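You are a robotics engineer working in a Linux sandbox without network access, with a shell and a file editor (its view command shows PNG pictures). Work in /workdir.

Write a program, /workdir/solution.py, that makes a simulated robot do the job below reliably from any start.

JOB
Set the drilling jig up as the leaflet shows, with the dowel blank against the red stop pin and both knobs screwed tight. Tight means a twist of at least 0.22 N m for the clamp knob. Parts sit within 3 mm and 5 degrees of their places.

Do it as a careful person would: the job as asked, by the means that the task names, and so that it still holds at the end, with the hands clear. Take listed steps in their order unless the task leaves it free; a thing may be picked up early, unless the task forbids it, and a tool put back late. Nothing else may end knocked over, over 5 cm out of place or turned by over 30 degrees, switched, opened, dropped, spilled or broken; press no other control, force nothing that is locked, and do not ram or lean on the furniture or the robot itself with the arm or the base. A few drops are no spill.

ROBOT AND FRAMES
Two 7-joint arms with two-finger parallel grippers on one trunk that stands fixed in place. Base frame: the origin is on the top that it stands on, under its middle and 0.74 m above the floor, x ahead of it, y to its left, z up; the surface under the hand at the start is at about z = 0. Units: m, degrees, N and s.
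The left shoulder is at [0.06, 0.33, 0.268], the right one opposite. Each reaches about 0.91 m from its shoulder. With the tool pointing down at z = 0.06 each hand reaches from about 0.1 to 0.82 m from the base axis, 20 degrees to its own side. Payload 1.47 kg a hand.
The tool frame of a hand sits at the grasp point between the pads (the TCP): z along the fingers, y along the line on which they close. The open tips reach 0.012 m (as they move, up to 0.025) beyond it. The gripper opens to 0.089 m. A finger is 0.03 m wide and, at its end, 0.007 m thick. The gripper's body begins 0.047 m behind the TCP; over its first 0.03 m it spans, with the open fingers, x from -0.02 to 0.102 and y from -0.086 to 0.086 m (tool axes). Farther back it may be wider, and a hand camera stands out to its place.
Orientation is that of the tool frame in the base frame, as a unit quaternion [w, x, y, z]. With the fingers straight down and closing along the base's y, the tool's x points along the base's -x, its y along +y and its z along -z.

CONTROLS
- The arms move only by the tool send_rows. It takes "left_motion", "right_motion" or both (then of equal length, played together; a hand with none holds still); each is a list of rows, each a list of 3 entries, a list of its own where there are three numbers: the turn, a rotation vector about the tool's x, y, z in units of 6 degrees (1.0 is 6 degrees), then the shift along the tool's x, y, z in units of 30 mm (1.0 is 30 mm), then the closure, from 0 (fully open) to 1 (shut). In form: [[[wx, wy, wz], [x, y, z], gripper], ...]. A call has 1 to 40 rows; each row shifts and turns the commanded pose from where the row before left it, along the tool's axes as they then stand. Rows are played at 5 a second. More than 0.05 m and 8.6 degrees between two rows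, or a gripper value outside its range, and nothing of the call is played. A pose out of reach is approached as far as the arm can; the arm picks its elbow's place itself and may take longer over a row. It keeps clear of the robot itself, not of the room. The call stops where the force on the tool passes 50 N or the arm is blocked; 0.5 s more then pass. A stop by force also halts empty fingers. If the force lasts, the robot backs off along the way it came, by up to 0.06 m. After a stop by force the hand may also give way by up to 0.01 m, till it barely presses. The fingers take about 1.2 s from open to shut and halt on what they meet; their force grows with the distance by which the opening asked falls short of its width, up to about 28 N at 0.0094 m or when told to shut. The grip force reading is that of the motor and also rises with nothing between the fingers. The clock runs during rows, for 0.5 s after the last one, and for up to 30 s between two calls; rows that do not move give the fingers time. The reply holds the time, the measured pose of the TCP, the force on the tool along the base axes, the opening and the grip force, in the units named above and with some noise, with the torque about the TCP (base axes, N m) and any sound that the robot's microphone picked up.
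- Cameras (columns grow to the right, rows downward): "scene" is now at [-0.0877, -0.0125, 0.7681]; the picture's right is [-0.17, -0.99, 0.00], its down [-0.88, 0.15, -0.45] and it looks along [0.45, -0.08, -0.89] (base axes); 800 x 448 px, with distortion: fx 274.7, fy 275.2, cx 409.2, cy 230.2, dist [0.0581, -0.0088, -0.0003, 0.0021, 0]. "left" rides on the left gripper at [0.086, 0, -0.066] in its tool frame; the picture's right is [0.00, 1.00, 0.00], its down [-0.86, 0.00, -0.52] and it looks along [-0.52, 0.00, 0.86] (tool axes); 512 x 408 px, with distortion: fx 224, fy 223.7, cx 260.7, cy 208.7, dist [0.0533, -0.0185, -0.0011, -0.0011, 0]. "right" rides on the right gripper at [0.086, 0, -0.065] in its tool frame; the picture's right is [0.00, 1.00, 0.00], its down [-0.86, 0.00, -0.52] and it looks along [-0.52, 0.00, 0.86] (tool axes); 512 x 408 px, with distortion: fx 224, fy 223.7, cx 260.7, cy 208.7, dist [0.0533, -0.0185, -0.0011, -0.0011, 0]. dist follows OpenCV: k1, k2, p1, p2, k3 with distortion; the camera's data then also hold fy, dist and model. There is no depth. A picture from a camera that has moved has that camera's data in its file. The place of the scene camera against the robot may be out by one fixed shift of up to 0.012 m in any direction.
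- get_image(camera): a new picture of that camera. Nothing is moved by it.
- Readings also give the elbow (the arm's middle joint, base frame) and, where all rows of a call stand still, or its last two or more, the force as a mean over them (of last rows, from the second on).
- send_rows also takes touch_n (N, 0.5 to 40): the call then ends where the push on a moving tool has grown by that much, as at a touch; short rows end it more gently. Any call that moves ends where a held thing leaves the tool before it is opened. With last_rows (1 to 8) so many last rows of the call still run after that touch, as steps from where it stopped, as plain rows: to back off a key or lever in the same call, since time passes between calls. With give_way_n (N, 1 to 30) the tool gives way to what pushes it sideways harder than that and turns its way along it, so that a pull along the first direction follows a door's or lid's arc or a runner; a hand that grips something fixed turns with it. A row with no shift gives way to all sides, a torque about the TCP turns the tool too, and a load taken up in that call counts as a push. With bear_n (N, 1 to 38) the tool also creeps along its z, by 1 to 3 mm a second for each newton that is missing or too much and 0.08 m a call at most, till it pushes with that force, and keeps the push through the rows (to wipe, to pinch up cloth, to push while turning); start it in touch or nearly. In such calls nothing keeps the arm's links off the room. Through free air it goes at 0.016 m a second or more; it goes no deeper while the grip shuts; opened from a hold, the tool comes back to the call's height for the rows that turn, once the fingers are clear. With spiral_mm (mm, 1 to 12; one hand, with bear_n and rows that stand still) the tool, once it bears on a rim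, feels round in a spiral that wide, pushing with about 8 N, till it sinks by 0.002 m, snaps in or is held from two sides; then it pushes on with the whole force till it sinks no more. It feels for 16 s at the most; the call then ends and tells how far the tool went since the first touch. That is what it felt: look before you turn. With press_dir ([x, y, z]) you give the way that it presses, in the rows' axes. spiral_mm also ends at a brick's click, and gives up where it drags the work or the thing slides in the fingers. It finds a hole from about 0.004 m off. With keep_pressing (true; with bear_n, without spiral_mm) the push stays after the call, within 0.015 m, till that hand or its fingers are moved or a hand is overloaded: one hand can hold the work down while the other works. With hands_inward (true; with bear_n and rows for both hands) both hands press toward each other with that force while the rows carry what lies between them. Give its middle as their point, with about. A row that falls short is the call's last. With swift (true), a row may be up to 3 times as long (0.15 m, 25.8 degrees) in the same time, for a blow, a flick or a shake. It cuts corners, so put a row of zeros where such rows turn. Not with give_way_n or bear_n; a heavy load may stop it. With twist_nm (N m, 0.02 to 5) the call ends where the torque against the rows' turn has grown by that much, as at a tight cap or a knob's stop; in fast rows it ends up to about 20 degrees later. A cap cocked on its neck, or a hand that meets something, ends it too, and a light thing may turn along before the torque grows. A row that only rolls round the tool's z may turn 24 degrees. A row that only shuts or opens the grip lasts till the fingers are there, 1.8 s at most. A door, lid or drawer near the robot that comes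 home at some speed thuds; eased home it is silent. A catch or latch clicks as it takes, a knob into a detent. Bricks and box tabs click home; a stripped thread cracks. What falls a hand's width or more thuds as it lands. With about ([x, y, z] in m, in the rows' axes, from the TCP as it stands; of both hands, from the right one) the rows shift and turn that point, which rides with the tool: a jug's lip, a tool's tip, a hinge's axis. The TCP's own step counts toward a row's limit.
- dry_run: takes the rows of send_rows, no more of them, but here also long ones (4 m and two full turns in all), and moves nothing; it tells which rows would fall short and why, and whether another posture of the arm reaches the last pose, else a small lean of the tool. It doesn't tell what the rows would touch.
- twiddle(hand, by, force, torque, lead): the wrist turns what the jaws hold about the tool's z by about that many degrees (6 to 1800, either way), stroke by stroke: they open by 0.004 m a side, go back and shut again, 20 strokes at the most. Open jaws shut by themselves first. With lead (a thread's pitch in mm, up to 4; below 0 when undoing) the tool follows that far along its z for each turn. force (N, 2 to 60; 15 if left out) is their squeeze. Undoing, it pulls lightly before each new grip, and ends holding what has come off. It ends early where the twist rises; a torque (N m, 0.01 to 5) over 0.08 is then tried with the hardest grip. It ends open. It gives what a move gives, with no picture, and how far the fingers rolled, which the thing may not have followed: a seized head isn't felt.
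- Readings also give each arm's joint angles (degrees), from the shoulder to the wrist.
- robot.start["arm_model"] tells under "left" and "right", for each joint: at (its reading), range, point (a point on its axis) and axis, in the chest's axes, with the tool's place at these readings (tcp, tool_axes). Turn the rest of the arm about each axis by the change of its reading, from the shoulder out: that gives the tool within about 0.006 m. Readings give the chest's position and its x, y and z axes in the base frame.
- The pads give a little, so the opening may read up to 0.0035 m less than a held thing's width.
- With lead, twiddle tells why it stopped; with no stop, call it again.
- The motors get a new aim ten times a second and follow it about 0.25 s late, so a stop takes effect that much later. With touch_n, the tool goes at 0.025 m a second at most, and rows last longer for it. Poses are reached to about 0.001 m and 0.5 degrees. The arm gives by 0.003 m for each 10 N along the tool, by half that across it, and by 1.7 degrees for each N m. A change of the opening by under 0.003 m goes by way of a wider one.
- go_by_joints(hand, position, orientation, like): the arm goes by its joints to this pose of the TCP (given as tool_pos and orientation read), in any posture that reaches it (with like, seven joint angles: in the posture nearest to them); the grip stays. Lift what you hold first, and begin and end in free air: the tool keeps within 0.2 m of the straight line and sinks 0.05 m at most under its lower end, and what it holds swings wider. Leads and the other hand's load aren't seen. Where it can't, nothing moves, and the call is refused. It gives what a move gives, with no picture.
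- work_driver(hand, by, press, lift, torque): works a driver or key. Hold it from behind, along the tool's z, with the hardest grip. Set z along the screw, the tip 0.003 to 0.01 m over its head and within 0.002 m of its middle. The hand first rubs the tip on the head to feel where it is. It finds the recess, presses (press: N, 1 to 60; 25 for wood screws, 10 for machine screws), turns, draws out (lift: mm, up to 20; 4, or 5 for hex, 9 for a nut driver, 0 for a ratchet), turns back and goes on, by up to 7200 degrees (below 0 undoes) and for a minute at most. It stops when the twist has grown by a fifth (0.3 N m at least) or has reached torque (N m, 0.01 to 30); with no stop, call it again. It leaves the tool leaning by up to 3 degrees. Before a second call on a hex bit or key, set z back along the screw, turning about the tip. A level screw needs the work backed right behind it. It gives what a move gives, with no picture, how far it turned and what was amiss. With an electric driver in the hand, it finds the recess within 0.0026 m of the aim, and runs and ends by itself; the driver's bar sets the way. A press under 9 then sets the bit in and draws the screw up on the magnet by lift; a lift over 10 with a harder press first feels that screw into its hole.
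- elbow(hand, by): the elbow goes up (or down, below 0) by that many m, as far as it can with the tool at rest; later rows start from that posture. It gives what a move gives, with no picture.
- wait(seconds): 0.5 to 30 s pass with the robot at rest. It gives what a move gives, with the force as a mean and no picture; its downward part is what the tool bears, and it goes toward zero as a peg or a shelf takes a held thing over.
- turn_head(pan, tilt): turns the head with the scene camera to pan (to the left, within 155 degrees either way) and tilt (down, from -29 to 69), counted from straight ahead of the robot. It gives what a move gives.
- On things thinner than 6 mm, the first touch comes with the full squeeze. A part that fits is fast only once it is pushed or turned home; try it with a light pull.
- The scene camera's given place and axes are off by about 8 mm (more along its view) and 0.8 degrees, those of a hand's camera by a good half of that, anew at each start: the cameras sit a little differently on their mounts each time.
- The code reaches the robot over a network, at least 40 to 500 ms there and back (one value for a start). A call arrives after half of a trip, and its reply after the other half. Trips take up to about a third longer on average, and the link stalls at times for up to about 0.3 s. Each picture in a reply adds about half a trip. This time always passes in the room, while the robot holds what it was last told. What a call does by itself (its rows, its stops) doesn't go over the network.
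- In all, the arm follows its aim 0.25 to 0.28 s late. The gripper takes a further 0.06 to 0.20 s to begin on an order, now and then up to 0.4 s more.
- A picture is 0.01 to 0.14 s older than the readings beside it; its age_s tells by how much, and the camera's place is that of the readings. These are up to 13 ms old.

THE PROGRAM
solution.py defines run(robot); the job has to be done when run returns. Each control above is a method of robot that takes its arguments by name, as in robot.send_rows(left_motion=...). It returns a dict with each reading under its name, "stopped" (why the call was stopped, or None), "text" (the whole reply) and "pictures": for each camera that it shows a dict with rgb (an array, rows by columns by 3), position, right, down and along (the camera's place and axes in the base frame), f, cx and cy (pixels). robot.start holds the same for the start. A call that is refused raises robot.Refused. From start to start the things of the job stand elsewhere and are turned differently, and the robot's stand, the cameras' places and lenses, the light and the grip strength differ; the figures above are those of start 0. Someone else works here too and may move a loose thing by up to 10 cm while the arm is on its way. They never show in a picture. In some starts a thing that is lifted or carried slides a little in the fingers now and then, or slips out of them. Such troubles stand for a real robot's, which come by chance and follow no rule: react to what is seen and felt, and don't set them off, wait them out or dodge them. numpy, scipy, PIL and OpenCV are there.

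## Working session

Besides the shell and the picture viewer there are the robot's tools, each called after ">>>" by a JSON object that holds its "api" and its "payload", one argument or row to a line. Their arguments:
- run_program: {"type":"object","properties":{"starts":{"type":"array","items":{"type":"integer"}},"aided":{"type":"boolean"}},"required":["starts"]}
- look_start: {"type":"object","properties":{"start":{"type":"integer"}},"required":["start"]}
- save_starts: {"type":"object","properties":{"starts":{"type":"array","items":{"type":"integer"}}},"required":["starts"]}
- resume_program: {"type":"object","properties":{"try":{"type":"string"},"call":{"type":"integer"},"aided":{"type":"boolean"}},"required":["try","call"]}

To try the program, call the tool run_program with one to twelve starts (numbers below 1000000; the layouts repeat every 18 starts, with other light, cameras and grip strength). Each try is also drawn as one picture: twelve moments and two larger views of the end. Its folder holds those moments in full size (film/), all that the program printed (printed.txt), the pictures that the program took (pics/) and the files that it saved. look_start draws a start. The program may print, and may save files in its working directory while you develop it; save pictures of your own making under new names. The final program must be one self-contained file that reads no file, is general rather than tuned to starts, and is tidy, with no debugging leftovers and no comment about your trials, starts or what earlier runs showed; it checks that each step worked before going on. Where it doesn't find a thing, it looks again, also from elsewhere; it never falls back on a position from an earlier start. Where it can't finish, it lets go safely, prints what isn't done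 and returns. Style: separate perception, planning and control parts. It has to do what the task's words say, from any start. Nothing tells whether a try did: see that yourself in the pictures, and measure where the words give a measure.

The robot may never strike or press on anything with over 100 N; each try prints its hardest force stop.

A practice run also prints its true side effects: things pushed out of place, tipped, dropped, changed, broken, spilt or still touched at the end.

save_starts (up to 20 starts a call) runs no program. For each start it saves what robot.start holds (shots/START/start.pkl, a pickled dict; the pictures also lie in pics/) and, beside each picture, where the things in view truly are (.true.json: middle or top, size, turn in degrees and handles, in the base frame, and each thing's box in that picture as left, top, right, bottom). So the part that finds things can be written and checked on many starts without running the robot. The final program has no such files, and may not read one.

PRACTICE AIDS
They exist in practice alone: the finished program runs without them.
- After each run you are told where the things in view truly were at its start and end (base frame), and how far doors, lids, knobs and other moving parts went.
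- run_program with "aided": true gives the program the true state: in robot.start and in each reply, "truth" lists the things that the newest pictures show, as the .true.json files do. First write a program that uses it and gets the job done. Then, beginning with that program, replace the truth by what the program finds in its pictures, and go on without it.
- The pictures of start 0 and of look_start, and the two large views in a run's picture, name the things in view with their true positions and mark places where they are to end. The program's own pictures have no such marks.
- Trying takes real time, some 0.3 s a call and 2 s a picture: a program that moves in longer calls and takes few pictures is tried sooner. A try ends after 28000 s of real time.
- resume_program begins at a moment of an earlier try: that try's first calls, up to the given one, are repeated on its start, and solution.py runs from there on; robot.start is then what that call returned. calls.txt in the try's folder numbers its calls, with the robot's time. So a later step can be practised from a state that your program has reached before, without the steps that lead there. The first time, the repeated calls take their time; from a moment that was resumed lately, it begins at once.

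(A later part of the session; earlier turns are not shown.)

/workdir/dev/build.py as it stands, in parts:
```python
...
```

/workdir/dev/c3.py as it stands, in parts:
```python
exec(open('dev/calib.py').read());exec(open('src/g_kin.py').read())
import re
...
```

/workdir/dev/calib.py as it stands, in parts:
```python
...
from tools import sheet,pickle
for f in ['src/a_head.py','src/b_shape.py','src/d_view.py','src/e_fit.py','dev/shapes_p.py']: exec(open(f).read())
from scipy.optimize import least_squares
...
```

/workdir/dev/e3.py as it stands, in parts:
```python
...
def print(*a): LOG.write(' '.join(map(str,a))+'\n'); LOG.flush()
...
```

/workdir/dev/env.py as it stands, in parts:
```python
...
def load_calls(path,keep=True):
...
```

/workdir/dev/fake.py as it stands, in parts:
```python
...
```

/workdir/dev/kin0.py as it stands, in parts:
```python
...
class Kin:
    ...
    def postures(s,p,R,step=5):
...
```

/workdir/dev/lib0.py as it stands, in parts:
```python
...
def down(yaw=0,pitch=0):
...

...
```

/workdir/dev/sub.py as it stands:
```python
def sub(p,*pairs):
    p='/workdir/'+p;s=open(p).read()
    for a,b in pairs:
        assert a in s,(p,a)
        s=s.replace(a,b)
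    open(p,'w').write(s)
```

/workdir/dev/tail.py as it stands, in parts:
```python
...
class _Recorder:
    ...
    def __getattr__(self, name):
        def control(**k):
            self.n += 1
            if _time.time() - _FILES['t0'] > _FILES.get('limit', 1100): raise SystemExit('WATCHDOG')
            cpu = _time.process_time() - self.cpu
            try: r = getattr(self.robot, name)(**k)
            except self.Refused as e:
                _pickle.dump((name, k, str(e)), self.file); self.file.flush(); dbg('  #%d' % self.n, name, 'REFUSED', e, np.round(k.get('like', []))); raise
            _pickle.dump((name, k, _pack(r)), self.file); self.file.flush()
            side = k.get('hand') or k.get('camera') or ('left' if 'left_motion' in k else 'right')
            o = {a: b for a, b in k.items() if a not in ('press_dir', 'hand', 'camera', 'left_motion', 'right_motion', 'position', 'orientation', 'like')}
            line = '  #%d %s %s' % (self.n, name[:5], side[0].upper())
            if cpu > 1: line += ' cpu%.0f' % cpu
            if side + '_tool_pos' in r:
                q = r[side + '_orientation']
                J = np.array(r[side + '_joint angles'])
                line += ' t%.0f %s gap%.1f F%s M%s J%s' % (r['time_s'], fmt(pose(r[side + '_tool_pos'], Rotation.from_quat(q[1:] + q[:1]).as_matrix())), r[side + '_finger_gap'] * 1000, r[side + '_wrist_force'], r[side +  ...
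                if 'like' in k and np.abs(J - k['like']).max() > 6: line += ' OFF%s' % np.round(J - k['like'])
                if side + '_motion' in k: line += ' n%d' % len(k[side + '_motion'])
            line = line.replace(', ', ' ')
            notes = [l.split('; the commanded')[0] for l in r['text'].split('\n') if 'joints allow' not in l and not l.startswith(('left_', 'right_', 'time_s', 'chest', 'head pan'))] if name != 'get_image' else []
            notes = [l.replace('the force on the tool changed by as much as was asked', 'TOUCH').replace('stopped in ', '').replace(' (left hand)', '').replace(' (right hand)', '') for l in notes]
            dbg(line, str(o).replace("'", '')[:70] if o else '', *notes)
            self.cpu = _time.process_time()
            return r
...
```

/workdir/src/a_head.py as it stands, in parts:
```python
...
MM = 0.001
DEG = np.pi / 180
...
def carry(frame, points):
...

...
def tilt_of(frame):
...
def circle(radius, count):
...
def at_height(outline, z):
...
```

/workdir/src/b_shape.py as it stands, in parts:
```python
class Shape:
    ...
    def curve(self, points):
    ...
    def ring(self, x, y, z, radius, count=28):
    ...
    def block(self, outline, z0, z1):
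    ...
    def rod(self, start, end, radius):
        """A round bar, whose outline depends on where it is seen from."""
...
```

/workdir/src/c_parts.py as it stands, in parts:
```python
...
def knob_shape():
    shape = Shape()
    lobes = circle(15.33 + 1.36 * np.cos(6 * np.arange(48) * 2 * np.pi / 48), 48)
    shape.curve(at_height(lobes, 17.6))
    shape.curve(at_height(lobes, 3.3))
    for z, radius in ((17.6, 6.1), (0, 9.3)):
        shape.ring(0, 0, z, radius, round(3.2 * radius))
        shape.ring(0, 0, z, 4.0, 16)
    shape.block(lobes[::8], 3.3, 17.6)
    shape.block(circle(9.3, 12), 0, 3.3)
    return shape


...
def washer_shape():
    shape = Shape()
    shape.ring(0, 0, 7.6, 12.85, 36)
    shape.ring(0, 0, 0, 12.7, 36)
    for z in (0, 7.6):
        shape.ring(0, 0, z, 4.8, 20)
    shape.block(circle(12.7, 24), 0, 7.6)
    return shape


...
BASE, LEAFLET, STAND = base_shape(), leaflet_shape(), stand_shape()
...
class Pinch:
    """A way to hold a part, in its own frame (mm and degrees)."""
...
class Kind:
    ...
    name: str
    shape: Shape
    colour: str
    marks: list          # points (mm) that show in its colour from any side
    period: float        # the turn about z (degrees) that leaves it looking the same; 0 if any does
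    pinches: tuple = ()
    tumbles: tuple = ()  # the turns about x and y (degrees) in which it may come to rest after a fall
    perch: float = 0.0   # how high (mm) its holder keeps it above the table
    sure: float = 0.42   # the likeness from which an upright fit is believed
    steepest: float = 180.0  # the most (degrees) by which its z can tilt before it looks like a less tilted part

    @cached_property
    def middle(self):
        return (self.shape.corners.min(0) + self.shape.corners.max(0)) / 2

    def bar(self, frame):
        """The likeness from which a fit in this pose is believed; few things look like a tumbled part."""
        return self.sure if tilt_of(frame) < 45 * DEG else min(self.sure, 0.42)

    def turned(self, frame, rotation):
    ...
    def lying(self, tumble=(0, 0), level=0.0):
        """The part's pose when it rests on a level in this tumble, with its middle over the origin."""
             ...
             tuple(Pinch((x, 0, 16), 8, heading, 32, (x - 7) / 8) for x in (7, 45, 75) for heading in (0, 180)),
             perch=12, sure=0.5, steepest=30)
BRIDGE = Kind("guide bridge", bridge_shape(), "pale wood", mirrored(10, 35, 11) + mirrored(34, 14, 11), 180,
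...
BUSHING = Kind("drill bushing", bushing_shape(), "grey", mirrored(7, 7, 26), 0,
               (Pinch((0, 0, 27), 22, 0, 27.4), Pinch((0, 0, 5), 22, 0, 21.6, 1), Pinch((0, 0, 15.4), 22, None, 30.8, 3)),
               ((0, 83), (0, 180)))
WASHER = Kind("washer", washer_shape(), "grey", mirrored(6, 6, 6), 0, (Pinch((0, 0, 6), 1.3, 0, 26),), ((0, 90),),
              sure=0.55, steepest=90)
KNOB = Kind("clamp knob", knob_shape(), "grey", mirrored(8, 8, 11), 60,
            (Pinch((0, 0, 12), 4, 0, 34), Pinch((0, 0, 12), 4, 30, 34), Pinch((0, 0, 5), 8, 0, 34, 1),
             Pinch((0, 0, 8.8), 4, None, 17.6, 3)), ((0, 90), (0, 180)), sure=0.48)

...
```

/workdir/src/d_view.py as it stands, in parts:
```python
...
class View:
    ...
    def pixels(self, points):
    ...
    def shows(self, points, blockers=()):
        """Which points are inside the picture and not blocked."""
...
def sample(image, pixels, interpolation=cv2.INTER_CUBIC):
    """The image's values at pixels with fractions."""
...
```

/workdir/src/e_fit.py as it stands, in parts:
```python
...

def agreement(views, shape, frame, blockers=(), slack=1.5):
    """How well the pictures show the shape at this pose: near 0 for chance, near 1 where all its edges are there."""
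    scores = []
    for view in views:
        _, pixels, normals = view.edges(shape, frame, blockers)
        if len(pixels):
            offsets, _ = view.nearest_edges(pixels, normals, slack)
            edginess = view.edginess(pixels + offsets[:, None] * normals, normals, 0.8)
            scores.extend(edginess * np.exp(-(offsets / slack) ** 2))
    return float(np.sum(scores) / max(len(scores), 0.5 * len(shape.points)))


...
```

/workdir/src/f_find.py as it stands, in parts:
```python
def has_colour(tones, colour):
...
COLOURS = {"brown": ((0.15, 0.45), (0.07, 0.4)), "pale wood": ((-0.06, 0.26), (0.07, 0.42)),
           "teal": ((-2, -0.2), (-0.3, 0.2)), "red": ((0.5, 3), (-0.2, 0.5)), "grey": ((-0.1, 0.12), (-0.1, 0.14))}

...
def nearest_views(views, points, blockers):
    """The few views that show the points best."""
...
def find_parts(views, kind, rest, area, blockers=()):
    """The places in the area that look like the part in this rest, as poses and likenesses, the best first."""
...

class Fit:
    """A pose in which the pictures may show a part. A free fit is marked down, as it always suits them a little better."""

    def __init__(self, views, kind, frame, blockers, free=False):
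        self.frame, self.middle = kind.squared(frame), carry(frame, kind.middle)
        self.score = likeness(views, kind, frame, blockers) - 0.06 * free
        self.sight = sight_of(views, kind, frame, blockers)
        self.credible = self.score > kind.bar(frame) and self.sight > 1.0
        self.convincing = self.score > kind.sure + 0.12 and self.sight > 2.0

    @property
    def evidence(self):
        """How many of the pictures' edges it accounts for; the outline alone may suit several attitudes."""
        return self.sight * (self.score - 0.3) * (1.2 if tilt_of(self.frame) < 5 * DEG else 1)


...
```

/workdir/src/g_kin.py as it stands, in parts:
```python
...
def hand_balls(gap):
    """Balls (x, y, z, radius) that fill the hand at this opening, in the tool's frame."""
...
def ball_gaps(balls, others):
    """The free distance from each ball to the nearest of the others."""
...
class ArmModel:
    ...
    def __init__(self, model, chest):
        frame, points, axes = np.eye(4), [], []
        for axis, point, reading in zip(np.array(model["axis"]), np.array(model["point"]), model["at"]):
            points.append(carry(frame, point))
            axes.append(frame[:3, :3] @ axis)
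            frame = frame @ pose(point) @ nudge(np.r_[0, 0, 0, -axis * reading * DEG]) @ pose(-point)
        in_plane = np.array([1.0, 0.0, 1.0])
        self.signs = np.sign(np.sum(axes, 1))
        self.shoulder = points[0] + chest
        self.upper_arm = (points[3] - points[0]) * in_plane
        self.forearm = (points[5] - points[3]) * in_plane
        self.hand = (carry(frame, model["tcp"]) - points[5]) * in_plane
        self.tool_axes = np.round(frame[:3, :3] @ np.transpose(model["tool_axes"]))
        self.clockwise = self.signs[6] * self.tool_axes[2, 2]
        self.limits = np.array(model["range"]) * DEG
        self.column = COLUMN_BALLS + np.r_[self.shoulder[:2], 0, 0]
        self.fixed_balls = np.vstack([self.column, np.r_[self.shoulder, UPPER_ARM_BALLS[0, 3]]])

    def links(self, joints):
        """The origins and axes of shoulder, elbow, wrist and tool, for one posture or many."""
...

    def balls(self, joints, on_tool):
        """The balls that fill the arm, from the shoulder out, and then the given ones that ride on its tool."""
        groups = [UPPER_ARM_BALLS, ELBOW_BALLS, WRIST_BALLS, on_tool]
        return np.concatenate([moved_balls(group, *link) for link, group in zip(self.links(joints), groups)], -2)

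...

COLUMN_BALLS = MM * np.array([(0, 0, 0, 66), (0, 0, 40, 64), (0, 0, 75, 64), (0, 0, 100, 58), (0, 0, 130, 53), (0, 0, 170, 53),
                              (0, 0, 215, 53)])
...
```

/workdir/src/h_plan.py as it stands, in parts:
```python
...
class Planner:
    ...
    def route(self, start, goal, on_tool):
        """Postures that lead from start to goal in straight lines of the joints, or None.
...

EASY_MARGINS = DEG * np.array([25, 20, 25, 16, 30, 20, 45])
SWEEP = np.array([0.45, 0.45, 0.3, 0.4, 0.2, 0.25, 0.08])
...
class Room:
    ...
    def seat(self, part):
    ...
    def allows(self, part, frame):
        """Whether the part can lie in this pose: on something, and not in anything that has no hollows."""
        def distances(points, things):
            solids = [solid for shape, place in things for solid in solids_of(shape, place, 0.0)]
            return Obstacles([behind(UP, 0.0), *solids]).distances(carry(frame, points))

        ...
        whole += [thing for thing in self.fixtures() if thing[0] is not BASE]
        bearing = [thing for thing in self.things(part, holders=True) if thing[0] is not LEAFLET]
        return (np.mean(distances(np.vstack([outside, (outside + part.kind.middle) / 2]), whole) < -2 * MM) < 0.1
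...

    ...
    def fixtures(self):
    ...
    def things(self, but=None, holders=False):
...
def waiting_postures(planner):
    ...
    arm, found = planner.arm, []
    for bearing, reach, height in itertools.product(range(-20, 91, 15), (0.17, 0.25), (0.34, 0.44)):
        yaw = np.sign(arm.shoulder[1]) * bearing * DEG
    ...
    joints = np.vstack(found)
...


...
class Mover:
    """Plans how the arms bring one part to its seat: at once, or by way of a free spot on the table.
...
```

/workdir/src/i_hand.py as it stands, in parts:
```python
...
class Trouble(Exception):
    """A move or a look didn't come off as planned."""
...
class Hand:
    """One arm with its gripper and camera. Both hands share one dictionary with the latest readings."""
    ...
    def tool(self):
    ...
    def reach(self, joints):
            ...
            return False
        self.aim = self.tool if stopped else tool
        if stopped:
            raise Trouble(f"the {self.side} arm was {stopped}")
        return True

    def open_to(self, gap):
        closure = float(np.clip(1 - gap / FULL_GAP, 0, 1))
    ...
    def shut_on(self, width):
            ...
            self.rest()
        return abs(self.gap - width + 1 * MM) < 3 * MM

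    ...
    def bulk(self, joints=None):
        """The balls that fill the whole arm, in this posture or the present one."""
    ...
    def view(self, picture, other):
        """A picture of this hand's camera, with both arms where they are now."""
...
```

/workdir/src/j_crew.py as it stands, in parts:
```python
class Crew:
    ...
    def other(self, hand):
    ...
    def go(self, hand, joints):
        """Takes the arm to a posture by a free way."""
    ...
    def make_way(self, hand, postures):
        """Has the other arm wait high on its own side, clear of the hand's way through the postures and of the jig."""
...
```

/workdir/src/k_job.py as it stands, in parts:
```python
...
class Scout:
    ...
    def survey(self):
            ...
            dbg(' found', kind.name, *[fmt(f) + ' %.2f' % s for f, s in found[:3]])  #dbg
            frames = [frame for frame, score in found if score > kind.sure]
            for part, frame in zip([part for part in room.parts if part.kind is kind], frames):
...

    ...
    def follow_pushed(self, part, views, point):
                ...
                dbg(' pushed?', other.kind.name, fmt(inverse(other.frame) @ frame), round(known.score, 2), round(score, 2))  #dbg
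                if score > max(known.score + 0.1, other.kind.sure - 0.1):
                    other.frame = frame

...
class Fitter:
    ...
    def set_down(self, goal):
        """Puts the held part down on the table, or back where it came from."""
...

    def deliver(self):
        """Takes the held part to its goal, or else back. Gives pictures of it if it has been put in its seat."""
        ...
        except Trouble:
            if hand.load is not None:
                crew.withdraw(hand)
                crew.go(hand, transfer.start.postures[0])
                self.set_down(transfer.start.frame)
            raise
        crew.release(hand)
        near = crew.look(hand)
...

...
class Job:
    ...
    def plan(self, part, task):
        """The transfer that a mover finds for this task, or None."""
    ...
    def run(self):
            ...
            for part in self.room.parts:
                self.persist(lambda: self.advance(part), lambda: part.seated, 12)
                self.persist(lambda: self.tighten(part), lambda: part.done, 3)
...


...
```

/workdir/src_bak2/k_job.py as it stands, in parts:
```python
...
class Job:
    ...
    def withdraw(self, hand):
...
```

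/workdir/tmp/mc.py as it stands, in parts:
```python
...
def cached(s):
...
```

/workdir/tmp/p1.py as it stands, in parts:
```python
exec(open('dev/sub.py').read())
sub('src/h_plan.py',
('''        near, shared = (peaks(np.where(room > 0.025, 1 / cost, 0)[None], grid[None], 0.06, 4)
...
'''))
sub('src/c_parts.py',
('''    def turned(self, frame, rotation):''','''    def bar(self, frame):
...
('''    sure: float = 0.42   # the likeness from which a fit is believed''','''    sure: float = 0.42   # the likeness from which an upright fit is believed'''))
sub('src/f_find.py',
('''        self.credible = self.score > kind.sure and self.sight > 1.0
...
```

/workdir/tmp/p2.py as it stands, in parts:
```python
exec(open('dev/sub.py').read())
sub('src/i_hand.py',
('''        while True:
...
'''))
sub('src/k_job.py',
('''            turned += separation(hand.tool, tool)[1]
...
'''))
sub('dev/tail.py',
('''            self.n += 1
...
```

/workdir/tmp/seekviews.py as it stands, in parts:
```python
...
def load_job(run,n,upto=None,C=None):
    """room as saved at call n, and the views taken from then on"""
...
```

View /workdir/tmp/v.png

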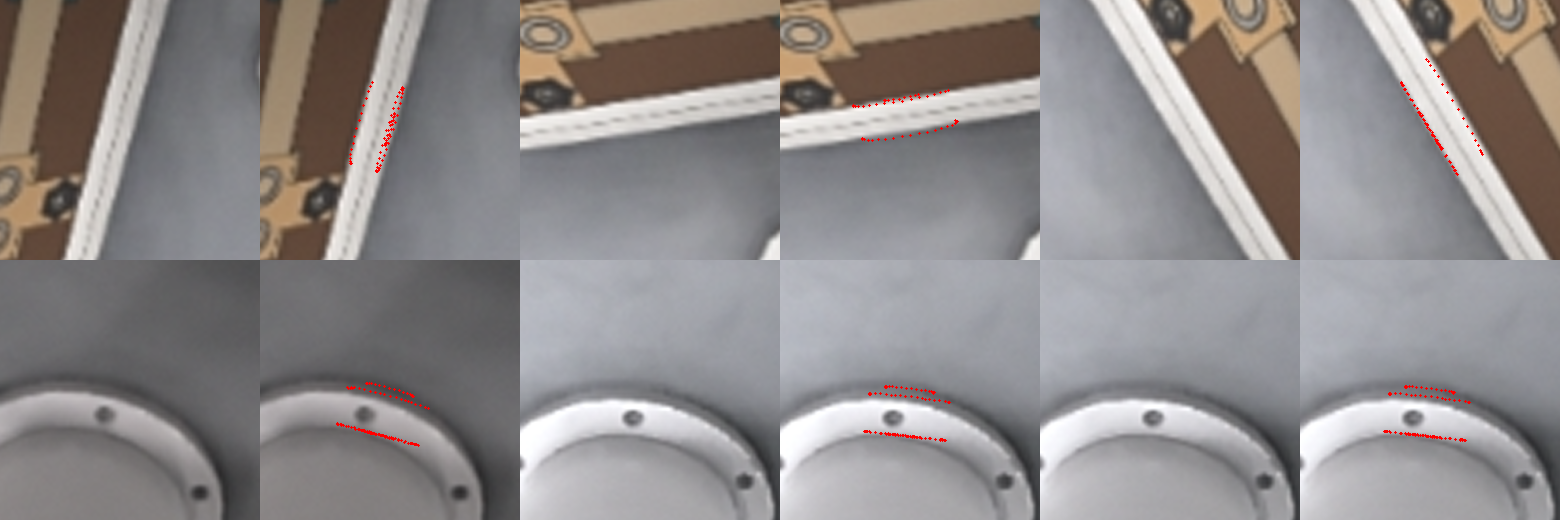

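```bash
cd /workdir && cat > tmp/p3.py <<'EOF'
exec(open('dev/sub.py').read())
sub('src/c_parts.py',
('''    shape.curve(at_height(lobes, 3.3))
    for z, radius in ((17.6, 6.1), (0, 9.3)):
        shape.ring(0, 0, z, radius, round(3.2 * radius))
        shape.ring(0, 0, z, 4.0, 16)
    shape.block(lobes[::8], 3.3, 17.6)
    shape.block(circle(9.3, 12), 0, 3.3)
''','''    shape.curve(at_height(lobes, 5.0))
    for z, radius in ((17.6, 6.1), (0, 9.0)):
        shape.ring(0, 0, z, radius, round(3.2 * radius))
        shape.ring(0, 0, z, 4.0, 16)
    shape.rod((0, 0, 5.0), (0, 0, 17.6), 16.0)
    shape.rod((0, 0, 0), (0, 0, 5.0), 9.0)
'''),
('''    shape.block(circle(12.7, 24), 0, 7.6)
''','''    shape.rod((0, 0, 0), (0, 0, 7.6), 12.7)
'''),
('''Pinch((0, 0, 5), 22, 0, 21.6, 1)''','''Pinch((0, 0, 5), 22, 0, 27.4, 1)'''),
('''    sure: float = 0.42   # the likeness from which an upright fit is believed
''','''    sure: tuple = (0.42, 0.42)  # the likeness from which a fit is believed: an upright one, and a tumbled one
'''),
('''        """The likeness from which a fit in this pose is believed; few things look like a tumbled part."""
        return self.sure if tilt_of(frame) < 45 * DEG else min(self.sure, 0.42)
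''','''        """The likeness from which a fit in this pose is believed."""
        return self.sure[int(tilt_of(frame) > 45 * DEG)]
'''),
('sure=0.5, steepest=30','sure=(0.5, 0.5), steepest=30'),('sure=0.55,','sure=(0.55, 0.42),'),('sure=0.48)','sure=(0.48, 0.34))'))
sub('src/e_fit.py',
('''def agreement(views, shape, frame, blockers=(), slack=1.5):
    """How well the pictures show the shape at this pose: near 0 for chance, near 1 where all its edges are there."""
''','''def agreement(views, shape, frame, blockers=(), slack=1.5, evenly=False):
    """How well the pictures show the shape at this pose: near 0 for chance, near 1 where all its edges are there.

    Counted evenly, the edges in each direction have an equal say, however few they are.
    """
'''),
('''            scores.extend(edginess * np.exp(-(offsets / slack) ** 2))
''','''            weights = 1 / np.mean((normals @ normals.T) ** 4, 1) if evenly else np.ones(len(pixels))
            scores.extend(edginess * np.exp(-(offsets / slack) ** 2) * weights / weights.mean())
'''))
sub('src/f_find.py',
('''        self.credible = self.score > kind.bar(frame) and self.sight > 1.0
        self.convincing = self.score > kind.sure + 0.12 and self.sight > 2.0''',
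'''        if kind.colour == "grey" and tilt_of(frame) > 20 * DEG:  # seen edge-on, any two parallel lines would suit it
            self.score = min(self.score, agreement(views, kind.shape, frame, blockers, evenly=True))
        self.credible = (self.score > kind.bar(frame) and self.sight > (1.5 if free else 1.0)
                         and (kind is not KNOB or shows_brass(views, frame, blockers)))
        self.convincing = self.credible and self.score > kind.bar(frame) + 0.12 and self.sight > 2.0'''),
('''class Fit:''','''def shows_brass(views, frame, blockers):
    """Whether most of the pictures show brass where a knob in this pose has its core."""
    core = carry(frame, np.vstack([at_height(circle(5, 8), z) for z in (0, 2.5, 17.6)]) * MM)
    tones = [sample(view.tones, view.pixels(core))[view.shows(core, blockers)] for view in views]
    return np.mean([has_colour(seen, "brass").any() for seen in tones if len(seen)] or [0]) > 0.5


class Fit:'''),
('''"grey": ((-0.1, 0.12), (-0.1, 0.14))}''','''"grey": ((-0.1, 0.12), (-0.1, 0.14)),
           "brass": ((0, 0.6), (0.3, 3))}'''))
sub('src/k_job.py',('if score > kind.sure]','if score > kind.bar(frame)]'),('other.kind.sure - 0.1','other.kind.bar(frame) - 0.1'))
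sub('src/i_hand.py',
('''        return abs(self.gap - width + 1 * MM) < 3 * MM''','''        return -7.5 * MM < self.gap - width < 2 * MM'''),
('''        self.aim = self.tool if stopped else tool
        if stopped:
            raise Trouble(f"the {self.side} arm was {stopped}")
''','''        self.aim = self.tool if stopped else tool
        if stopped:
            raise Trouble(f"the {self.side} arm was {stopped}")
        if np.linalg.norm(self.arm.elbow(self.joints) - self.arm.elbow(joints)) > 0.06:
            raise Trouble(f"the {self.side} arm took another posture than planned")
'''))
sub('src/g_kin.py',
('''        self.limits = np.array(model["range"]) * DEG
''','''        self.limits = np.array(model["range"]) * DEG
        self.limits[0], self.limits[1, 0] = SHOULDER_SWIVEL * np.array([-1, 1]), -SHOULDER_BACKWARD
'''),
('''    def balls(self, joints, on_tool):''','''    def elbow(self, joints):
        return self.links(joints)[1][0]

    def balls(self, joints, on_tool):'''),
('''COLUMN_BALLS = MM''','''# The shoulder is kept from turning the arm backward, where the robot may choose a posture of its own.
SHOULDER_SWIVEL, SHOULDER_BACKWARD = 135 * DEG, 66 * DEG
COLUMN_BALLS = MM'''))
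sub('src/h_plan.py',('[25, 20, 25, 16, 30, 20, 45]','[25, 8, 25, 16, 30, 20, 45]'),
('''        bearing = [thing for thing in self.things(part, holders=True) if thing[0] is not LEAFLET]''',
'''        bearing = [thing for thing in self.things(part, holders=True) if thing[0] not in (LEAFLET, STAND)]'''))
sub('src/k_job.py',('lambda: part.seated, 12)','lambda: part.seated, 18)'))
EOF
cat > tmp/r1.py <<'EOF'
exec(open('tmp/seekviews.py').read())
import warnings;warnings.filterwarnings('ignore')
# scores of knobs and washers in the survey pictures and in all pictures at known places
for run in sys.argv[1:]:
    C=load_calls('runs/'+run);ns=sorted(int(f.split('_')[-1][:-4]) for f in glob.glob(f'runs/{run}/state_*.pkl'))
    job,_=load_job(run,ns[0],C=C);room=job.room;V=[]
    for i,(name,k,rep) in enumerate(C[1:ns[0]+1],1):
        if isinstance(rep,dict):
            job.crew.readings.update({a:b for a,b in rep.items() if a!='pictures'})
            if i>3 and name=='get_image' and k['camera']!='scene':
                h=job.crew.hands[k['camera']];V.append(h.view(rep['pictures'][k['camera']],job.crew.other(h)))
    for kind in (WASHER,KNOB):
        B=room.fixtures()+[(p.kind.shape,p.frame) for p in room.parts[:(7 if kind is WASHER else 9)] if p.frame is not None]
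        F=find_parts(V,kind,kind.lying(),room.area,B)
        print(run,kind.name,[round(s,2) for f,s in F[:4]],[bool(shows_brass(nearest_views(V,f[None,:3,3],B),f,B)) for f,s in F[:4]] if 'shows_brass' in globals() and kind is KNOB else '',flush=True)
EOF
cat dev/env.py | head -20; python3 dev/build.py >/dev/null; (timeout 280 python3 tmp/r1.py 020_start308 020_start310 019_start305 > tmp/r1_old.txt 2>&1 &) ; sleep 8; python3 tmp/p3.py && python3 dev/build.py && timeout 280 python3 tmp/r1.py 020_start308 020_start310 019_start305; cat tmp/r1_old.txt
```

```text
import sys,glob,time,json;sys.path.insert(0,'dev')
from tools import sheet,pickle
for f in sorted(glob.glob('src/*.py')): exec(compile(open(f).read(),f,'exec'))
np.set_printoptions(precision=3,suppress=True,linewidth=170)
def tool_of(r,h):
    q=r[h+'_orientation'];return pose(r[h+'_tool_pos'],Rotation.from_quat(q[1:]+q[:1]).as_matrix())
def truth_of(i):
    T={}
    for c in ('scene','left','right'):
        for t in json.load(open(f'shots/{i%18}/pics/000_{c}.true.json'))['things']: T[(t['name'],tuple(t['centre']))]=t
    return list(T.values())
def draw(im,v,shape,frame,col=(0,255,0),blockers=(),scale=1,lo=(0,0)):
    for p in (v.edges(shape,frame,blockers)[1]-lo+0.5)*scale-0.5: cv2.circle(im,tuple((p*16).astype(int)),14,col,-1,cv2.LINE_AA,4)
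def overlay(v,shape,frame,h=320,blockers=(),pad=14):
    px=v.pixels(carry(frame,shape.corners))
    lo=np.clip(px.min(0)-pad,0,(500,396)).astype(int);hi=np.maximum(px.max(0)+pad,lo+10).astype(int)
    im=v.rgb[lo[1]:hi[1],lo[0]:hi[0]].astype(np.uint8);scale=h/max(im.shape[:2])
    im=cv2.resize(im,None,fx=scale,fy=scale,interpolation=cv2.INTER_CUBIC);draw(im,v,shape,frame,blockers=blockers,scale=scale,lo=lo)
    return im
def load_calls(path,keep=True):
2405 lines; longest 268
020_start308 washer [0.83, 0.77, 0.5, 0.48] 
020_start308 clamp knob [0.76, 0.71, 0.3, 0.29] [True, True, False, False]
020_start310 washer [0.78, 0.74, 0.56, 0.45] 
020_start310 clamp knob [0.7, 0.69, 0.38, 0.29] [True, True, False, False]
019_start305 washer [0.83, 0.79, 0.47, 0.46] 
019_start305 clamp knob [0.68, 0.63, 0.26, 0.23] [True, True, False, False]
020_start308 washer [0.83, 0.78, 0.51, 0.5] 
020_start308 clamp knob [0.75, 0.7, 0.29, 0.29] 
020_start310 washer [0.8, 0.75, 0.44, 0.43] 
020_start310 clamp knob [0.67, 0.66, 0.25, 0.25] 
019_start305 washer [0.84, 0.8, 0.47, 0.47] 
019_start305 clamp knob [0.65, 0.61, 0.33, 0.24] 
```

```bash
cd /workdir && cat > tmp/t7.py <<'EOF'
exec(open('tmp/mc.py').read().split("if __name__=='__main__':\n    for a")[0])
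print(open('dev/fake.py').read()[:1500]) if '-f' in sys.argv else None
def setj(h,j):
    t=h.arm.tool(j);r=h.readings;r[h.side+'_joint angles']=j/DEG;r[h.side+'_tool_pos']=t[:3,3];r[h.side+'_orientation']=np.roll(Rotation.from_matrix(t[:3,:3]).as_quat(),1);h.aim=t
Hand.swing=lambda h,route:setj(h,route[-1])
for s in map(int,sys.argv[1:]):
    job=cached(s);room=job.room;o=[];crew=job.crew;t0=time.time()
    for p in room.parts:
        for task in [Mover.best]*3+[Mover.turning]*(p.kind is KNOB):
            if p.frame is None or (p.seated and task is Mover.best): continue
            T=job.plan(p,task)
            if T is None: o.append(p.kind.name+' NONE');break
            h=crew.hands[T.side]
            try:
                crew.make_way(h,[*T.start.postures,*T.goal.postures]);w=crew.other(h)
                g=min(ball_gaps(h.arm.balls(j,hand_balls(T.start.opening)),w.bulk()).min() for j in [*T.start.postures,*T.goal.postures])
                h.readings[h.side+'_finger_gap']=T.start.opening;crew.go(h,T.start.postures[0]);h.load,h.grip=p,T.grip;crew.go(h,T.goal.postures[0]);h.load=None
                o.append('%s:%s%.0f g%.0f'%(p.kind.name.split()[-1][:4],T.side[0],T.cost,g/MM))
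            except Trouble as e: o.append('!!%s %s'%(p.kind.name,e));h.load=None
            p.frame,p.seated=T.goal.frame,T.to_seat
        p.frame=room.seat(p)
    print(s,*o,'%.0fs'%(time.time()-t0),flush=True)
EOF
(timeout 420 python3 tmp/t7.py 13 12 0 4 7 8 15 > tmp/t7.txt 2>&1 &); timeout 420 python3 tmp/s1.py 020_start312:424 300:243 304:108 020_start312:322 020_start311:255 2>&1 | cut -c1-250; cat tmp/t7.txt
```

```text
## 020_start312:424 clamp knob 3
 spot clamp knob [181.0 -91.2 16.0 | 90.7 90.0 0.0] 0.37 3.0 [181.0 -91.1 16.7 | 169.0 81.0 77.7] 0.33 3.0 [342.5 34.0 111.7 | -9.9 -15.2 126.4] 0.28 1.2
  -> (array([181., -82.,  16.]), 'tilt 90', False) {(181, -82, 16), (587, -299, 9)} 155s
## 300:243 washer 3
 spot washer [159.4 -23.4 11.1 | 13.5 -84.5 0.0] 0.50 3.0 [159.5 -23.4 11.1 | 13.4 -84.9 0.0] 0.49 3.0 [159.3 -23.4 11.0 | 13.1 -84.3 -0.0] 0.49 3.0
  -> (array([156., -24.,  12.]), 'tilt 84', False) {(196, -103, 4), (157, -25, 13)} 70s
## 304:108 stop pin 3
 spot stop pin [441.3 -221.6 30.3 | -168.0 -63.7 180.0] 0.52 2.9 [441.7 -221.5 29.6 | -168.0 -65.0 180.0] 0.51 2.9 [441.9 -221.6 30.4 | -168.2 -64.6 180.0] 0.51 2.9
  -> (array([ 417., -227.,   18.]), 'tilt 116', False) {(415, -227, 17)} 26s
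13 back:l2 g36 crad:r6 g459 pin:r6 g328 blan:r6 g413 brid:l3 g45 bush:r6 g365 bush:r6 g291 wash:r7 g364 wash:r5 g376 knob:r4 g256 knob:l7 g19 knob:l5 g19 knob:r6 g437 knob:r2 g387 knob:r1 g387 79s
12 back:l2 g225 crad:l4 g28 pin:l2 g92 blan:l1 g142 brid:r3 g46 bush:r4 g233 bush:l5 g-4 wash:l3 g95 wash:l3 g185 knob:l2 g85 knob:l0 g158 knob:r4 g177 knob:r0 g177 62s
0 back:l2 g225 crad:l4 g21 pin:r2 g156 blan:r1 g298 brid:r2 g69 bush:l3 g74 bush:r5 g194 wash:r3 g164 wash:l5 g22 knob:r4 g184 knob:r0 g184 knob:r1 g193 knob:r0 g193 44s
4 back:l3 g173 crad:l1 g58 pin:l2 g120 blan:l1 g213 brid:r3 g78 bush:r4 g259 bush:l3 g23 wash:l3 g29 wash:l6 g30 knob:r7 g461 knob:r2 g195 knob:r0 g195 knob:r2 g208 knob:r0 g208 75s
7 back:l2 g183 crad:l2 g66 pin:r2 g152 blan:r1 g281 brid:r2 g88 bush:r2 g324 bush:r7 g361 wash:l4 g26 wash:l3 g31 knob:r6 g231 knob:r0 g231 knob:r2 g231 knob:r0 g231 52s
8 back:l2 g165 crad:r6 g410 pin:r1 g148 blan:r1 g275 brid:l5 g74 bush:l2 g34 bush:r4 g205 wash:l5 g23 wash:l2 g28 knob:r5 g427 knob:r1 g231 knob:r0 g231 knob:r2 g231 knob:r0 g231 51s
15 back:l2 g226 crad:r3 g284 pin:r1 g76 blan:r1 g204 brid:l2 g202 bush:l2 g125 bush:l1 g37 wash:l3 g23 wash:l4 g46 knob:r10 g184 knob:r0 g184 knob:r1 g193 knob:r0 g193 57s
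```

```bash
cd /workdir && cat > tmp/p4.py <<'EOF'
exec(open('dev/sub.py').read())
sub('src/h_plan.py',('(0.17, 0.25), (0.34, 0.44)):','(0.17, 0.25), (0.34, 0.44, 0.54)):'))
sub('src/k_job.py',
('''            if hand.load is not None:
                crew.withdraw(hand)
                crew.go(hand, transfer.start.postures[0])
                self.set_down(transfer.start.frame)
            raise
''','''            if hand.load is not None:
                self.take_back()
            raise
'''),
('''    def deliver(self):''','''    def take_back(self):
        """Puts the held part back, or else leaves the hand with it where there is a free way straight down."""
        crew, hand, start = self.crew, self.hand, self.transfer.start
        crew.withdraw(hand)
        crew.go(hand, start.postures[0])
        with suppress(Trouble):
            self.set_down(start.frame)
        if hand.load is not None:
            crew.go(hand, start.postures[0])

    def deliver(self):'''))
sub('dev/tail.py',("_FILES.get('limit', 1100)","2300"))
EOF
python3 tmp/p4.py; (timeout 200 python3 tmp/t7.py 13 0 > tmp/t7.txt 2>&1 &); timeout 200 python3 tmp/t7.py 12 4; cat tmp/t7.txt
```

```text
12 back:l2 g225 crad:l4 g29 pin:l2 g117 blan:l1 g196 brid:r3 g46 bush:r4 g233 bush:l5 g38 wash:l3 g95 wash:l3 g185 knob:l2 g88 knob:l0 g158 knob:r4 g177 knob:r0 g177 111s
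13 back:l2 g45 crad:r6 g489 pin:r6 g345 blan:r6 g446 brid:l3 g46 bush:r6 g393 bush:r6 g334 wash:r7 g398 wash:r5 g412 knob:r4 g299 knob:l8 g19 knob:l5 g19 knob:r6 g435 knob:r2 g419 knob:r1 g419 170s
```

```bash
cd /workdir && ps aux | grep "python3 tmp" | grep -v grep | head -3; grep -n "take_back\|0.44, 0.54" src/*.py; cat tmp/t7.txt; python3 dev/build.py
```

```text
src/h_plan.py:231:    for bearing, reach, height in itertools.product(range(-20, 91, 15), (0.17, 0.25), (0.34, 0.44, 0.54)):
src/k_job.py:297:    def take_back(self):
src/k_job.py:318:                self.take_back()
13 back:l2 g45 crad:r6 g489 pin:r6 g345 blan:r6 g446 brid:l3 g46 bush:r6 g393 bush:r6 g334 wash:r7 g398 wash:r5 g412 knob:r4 g299 knob:l8 g19 knob:l5 g19 knob:r6 g435 knob:r2 g419 knob:r1 g419 170s
2413 lines; longest 268
```

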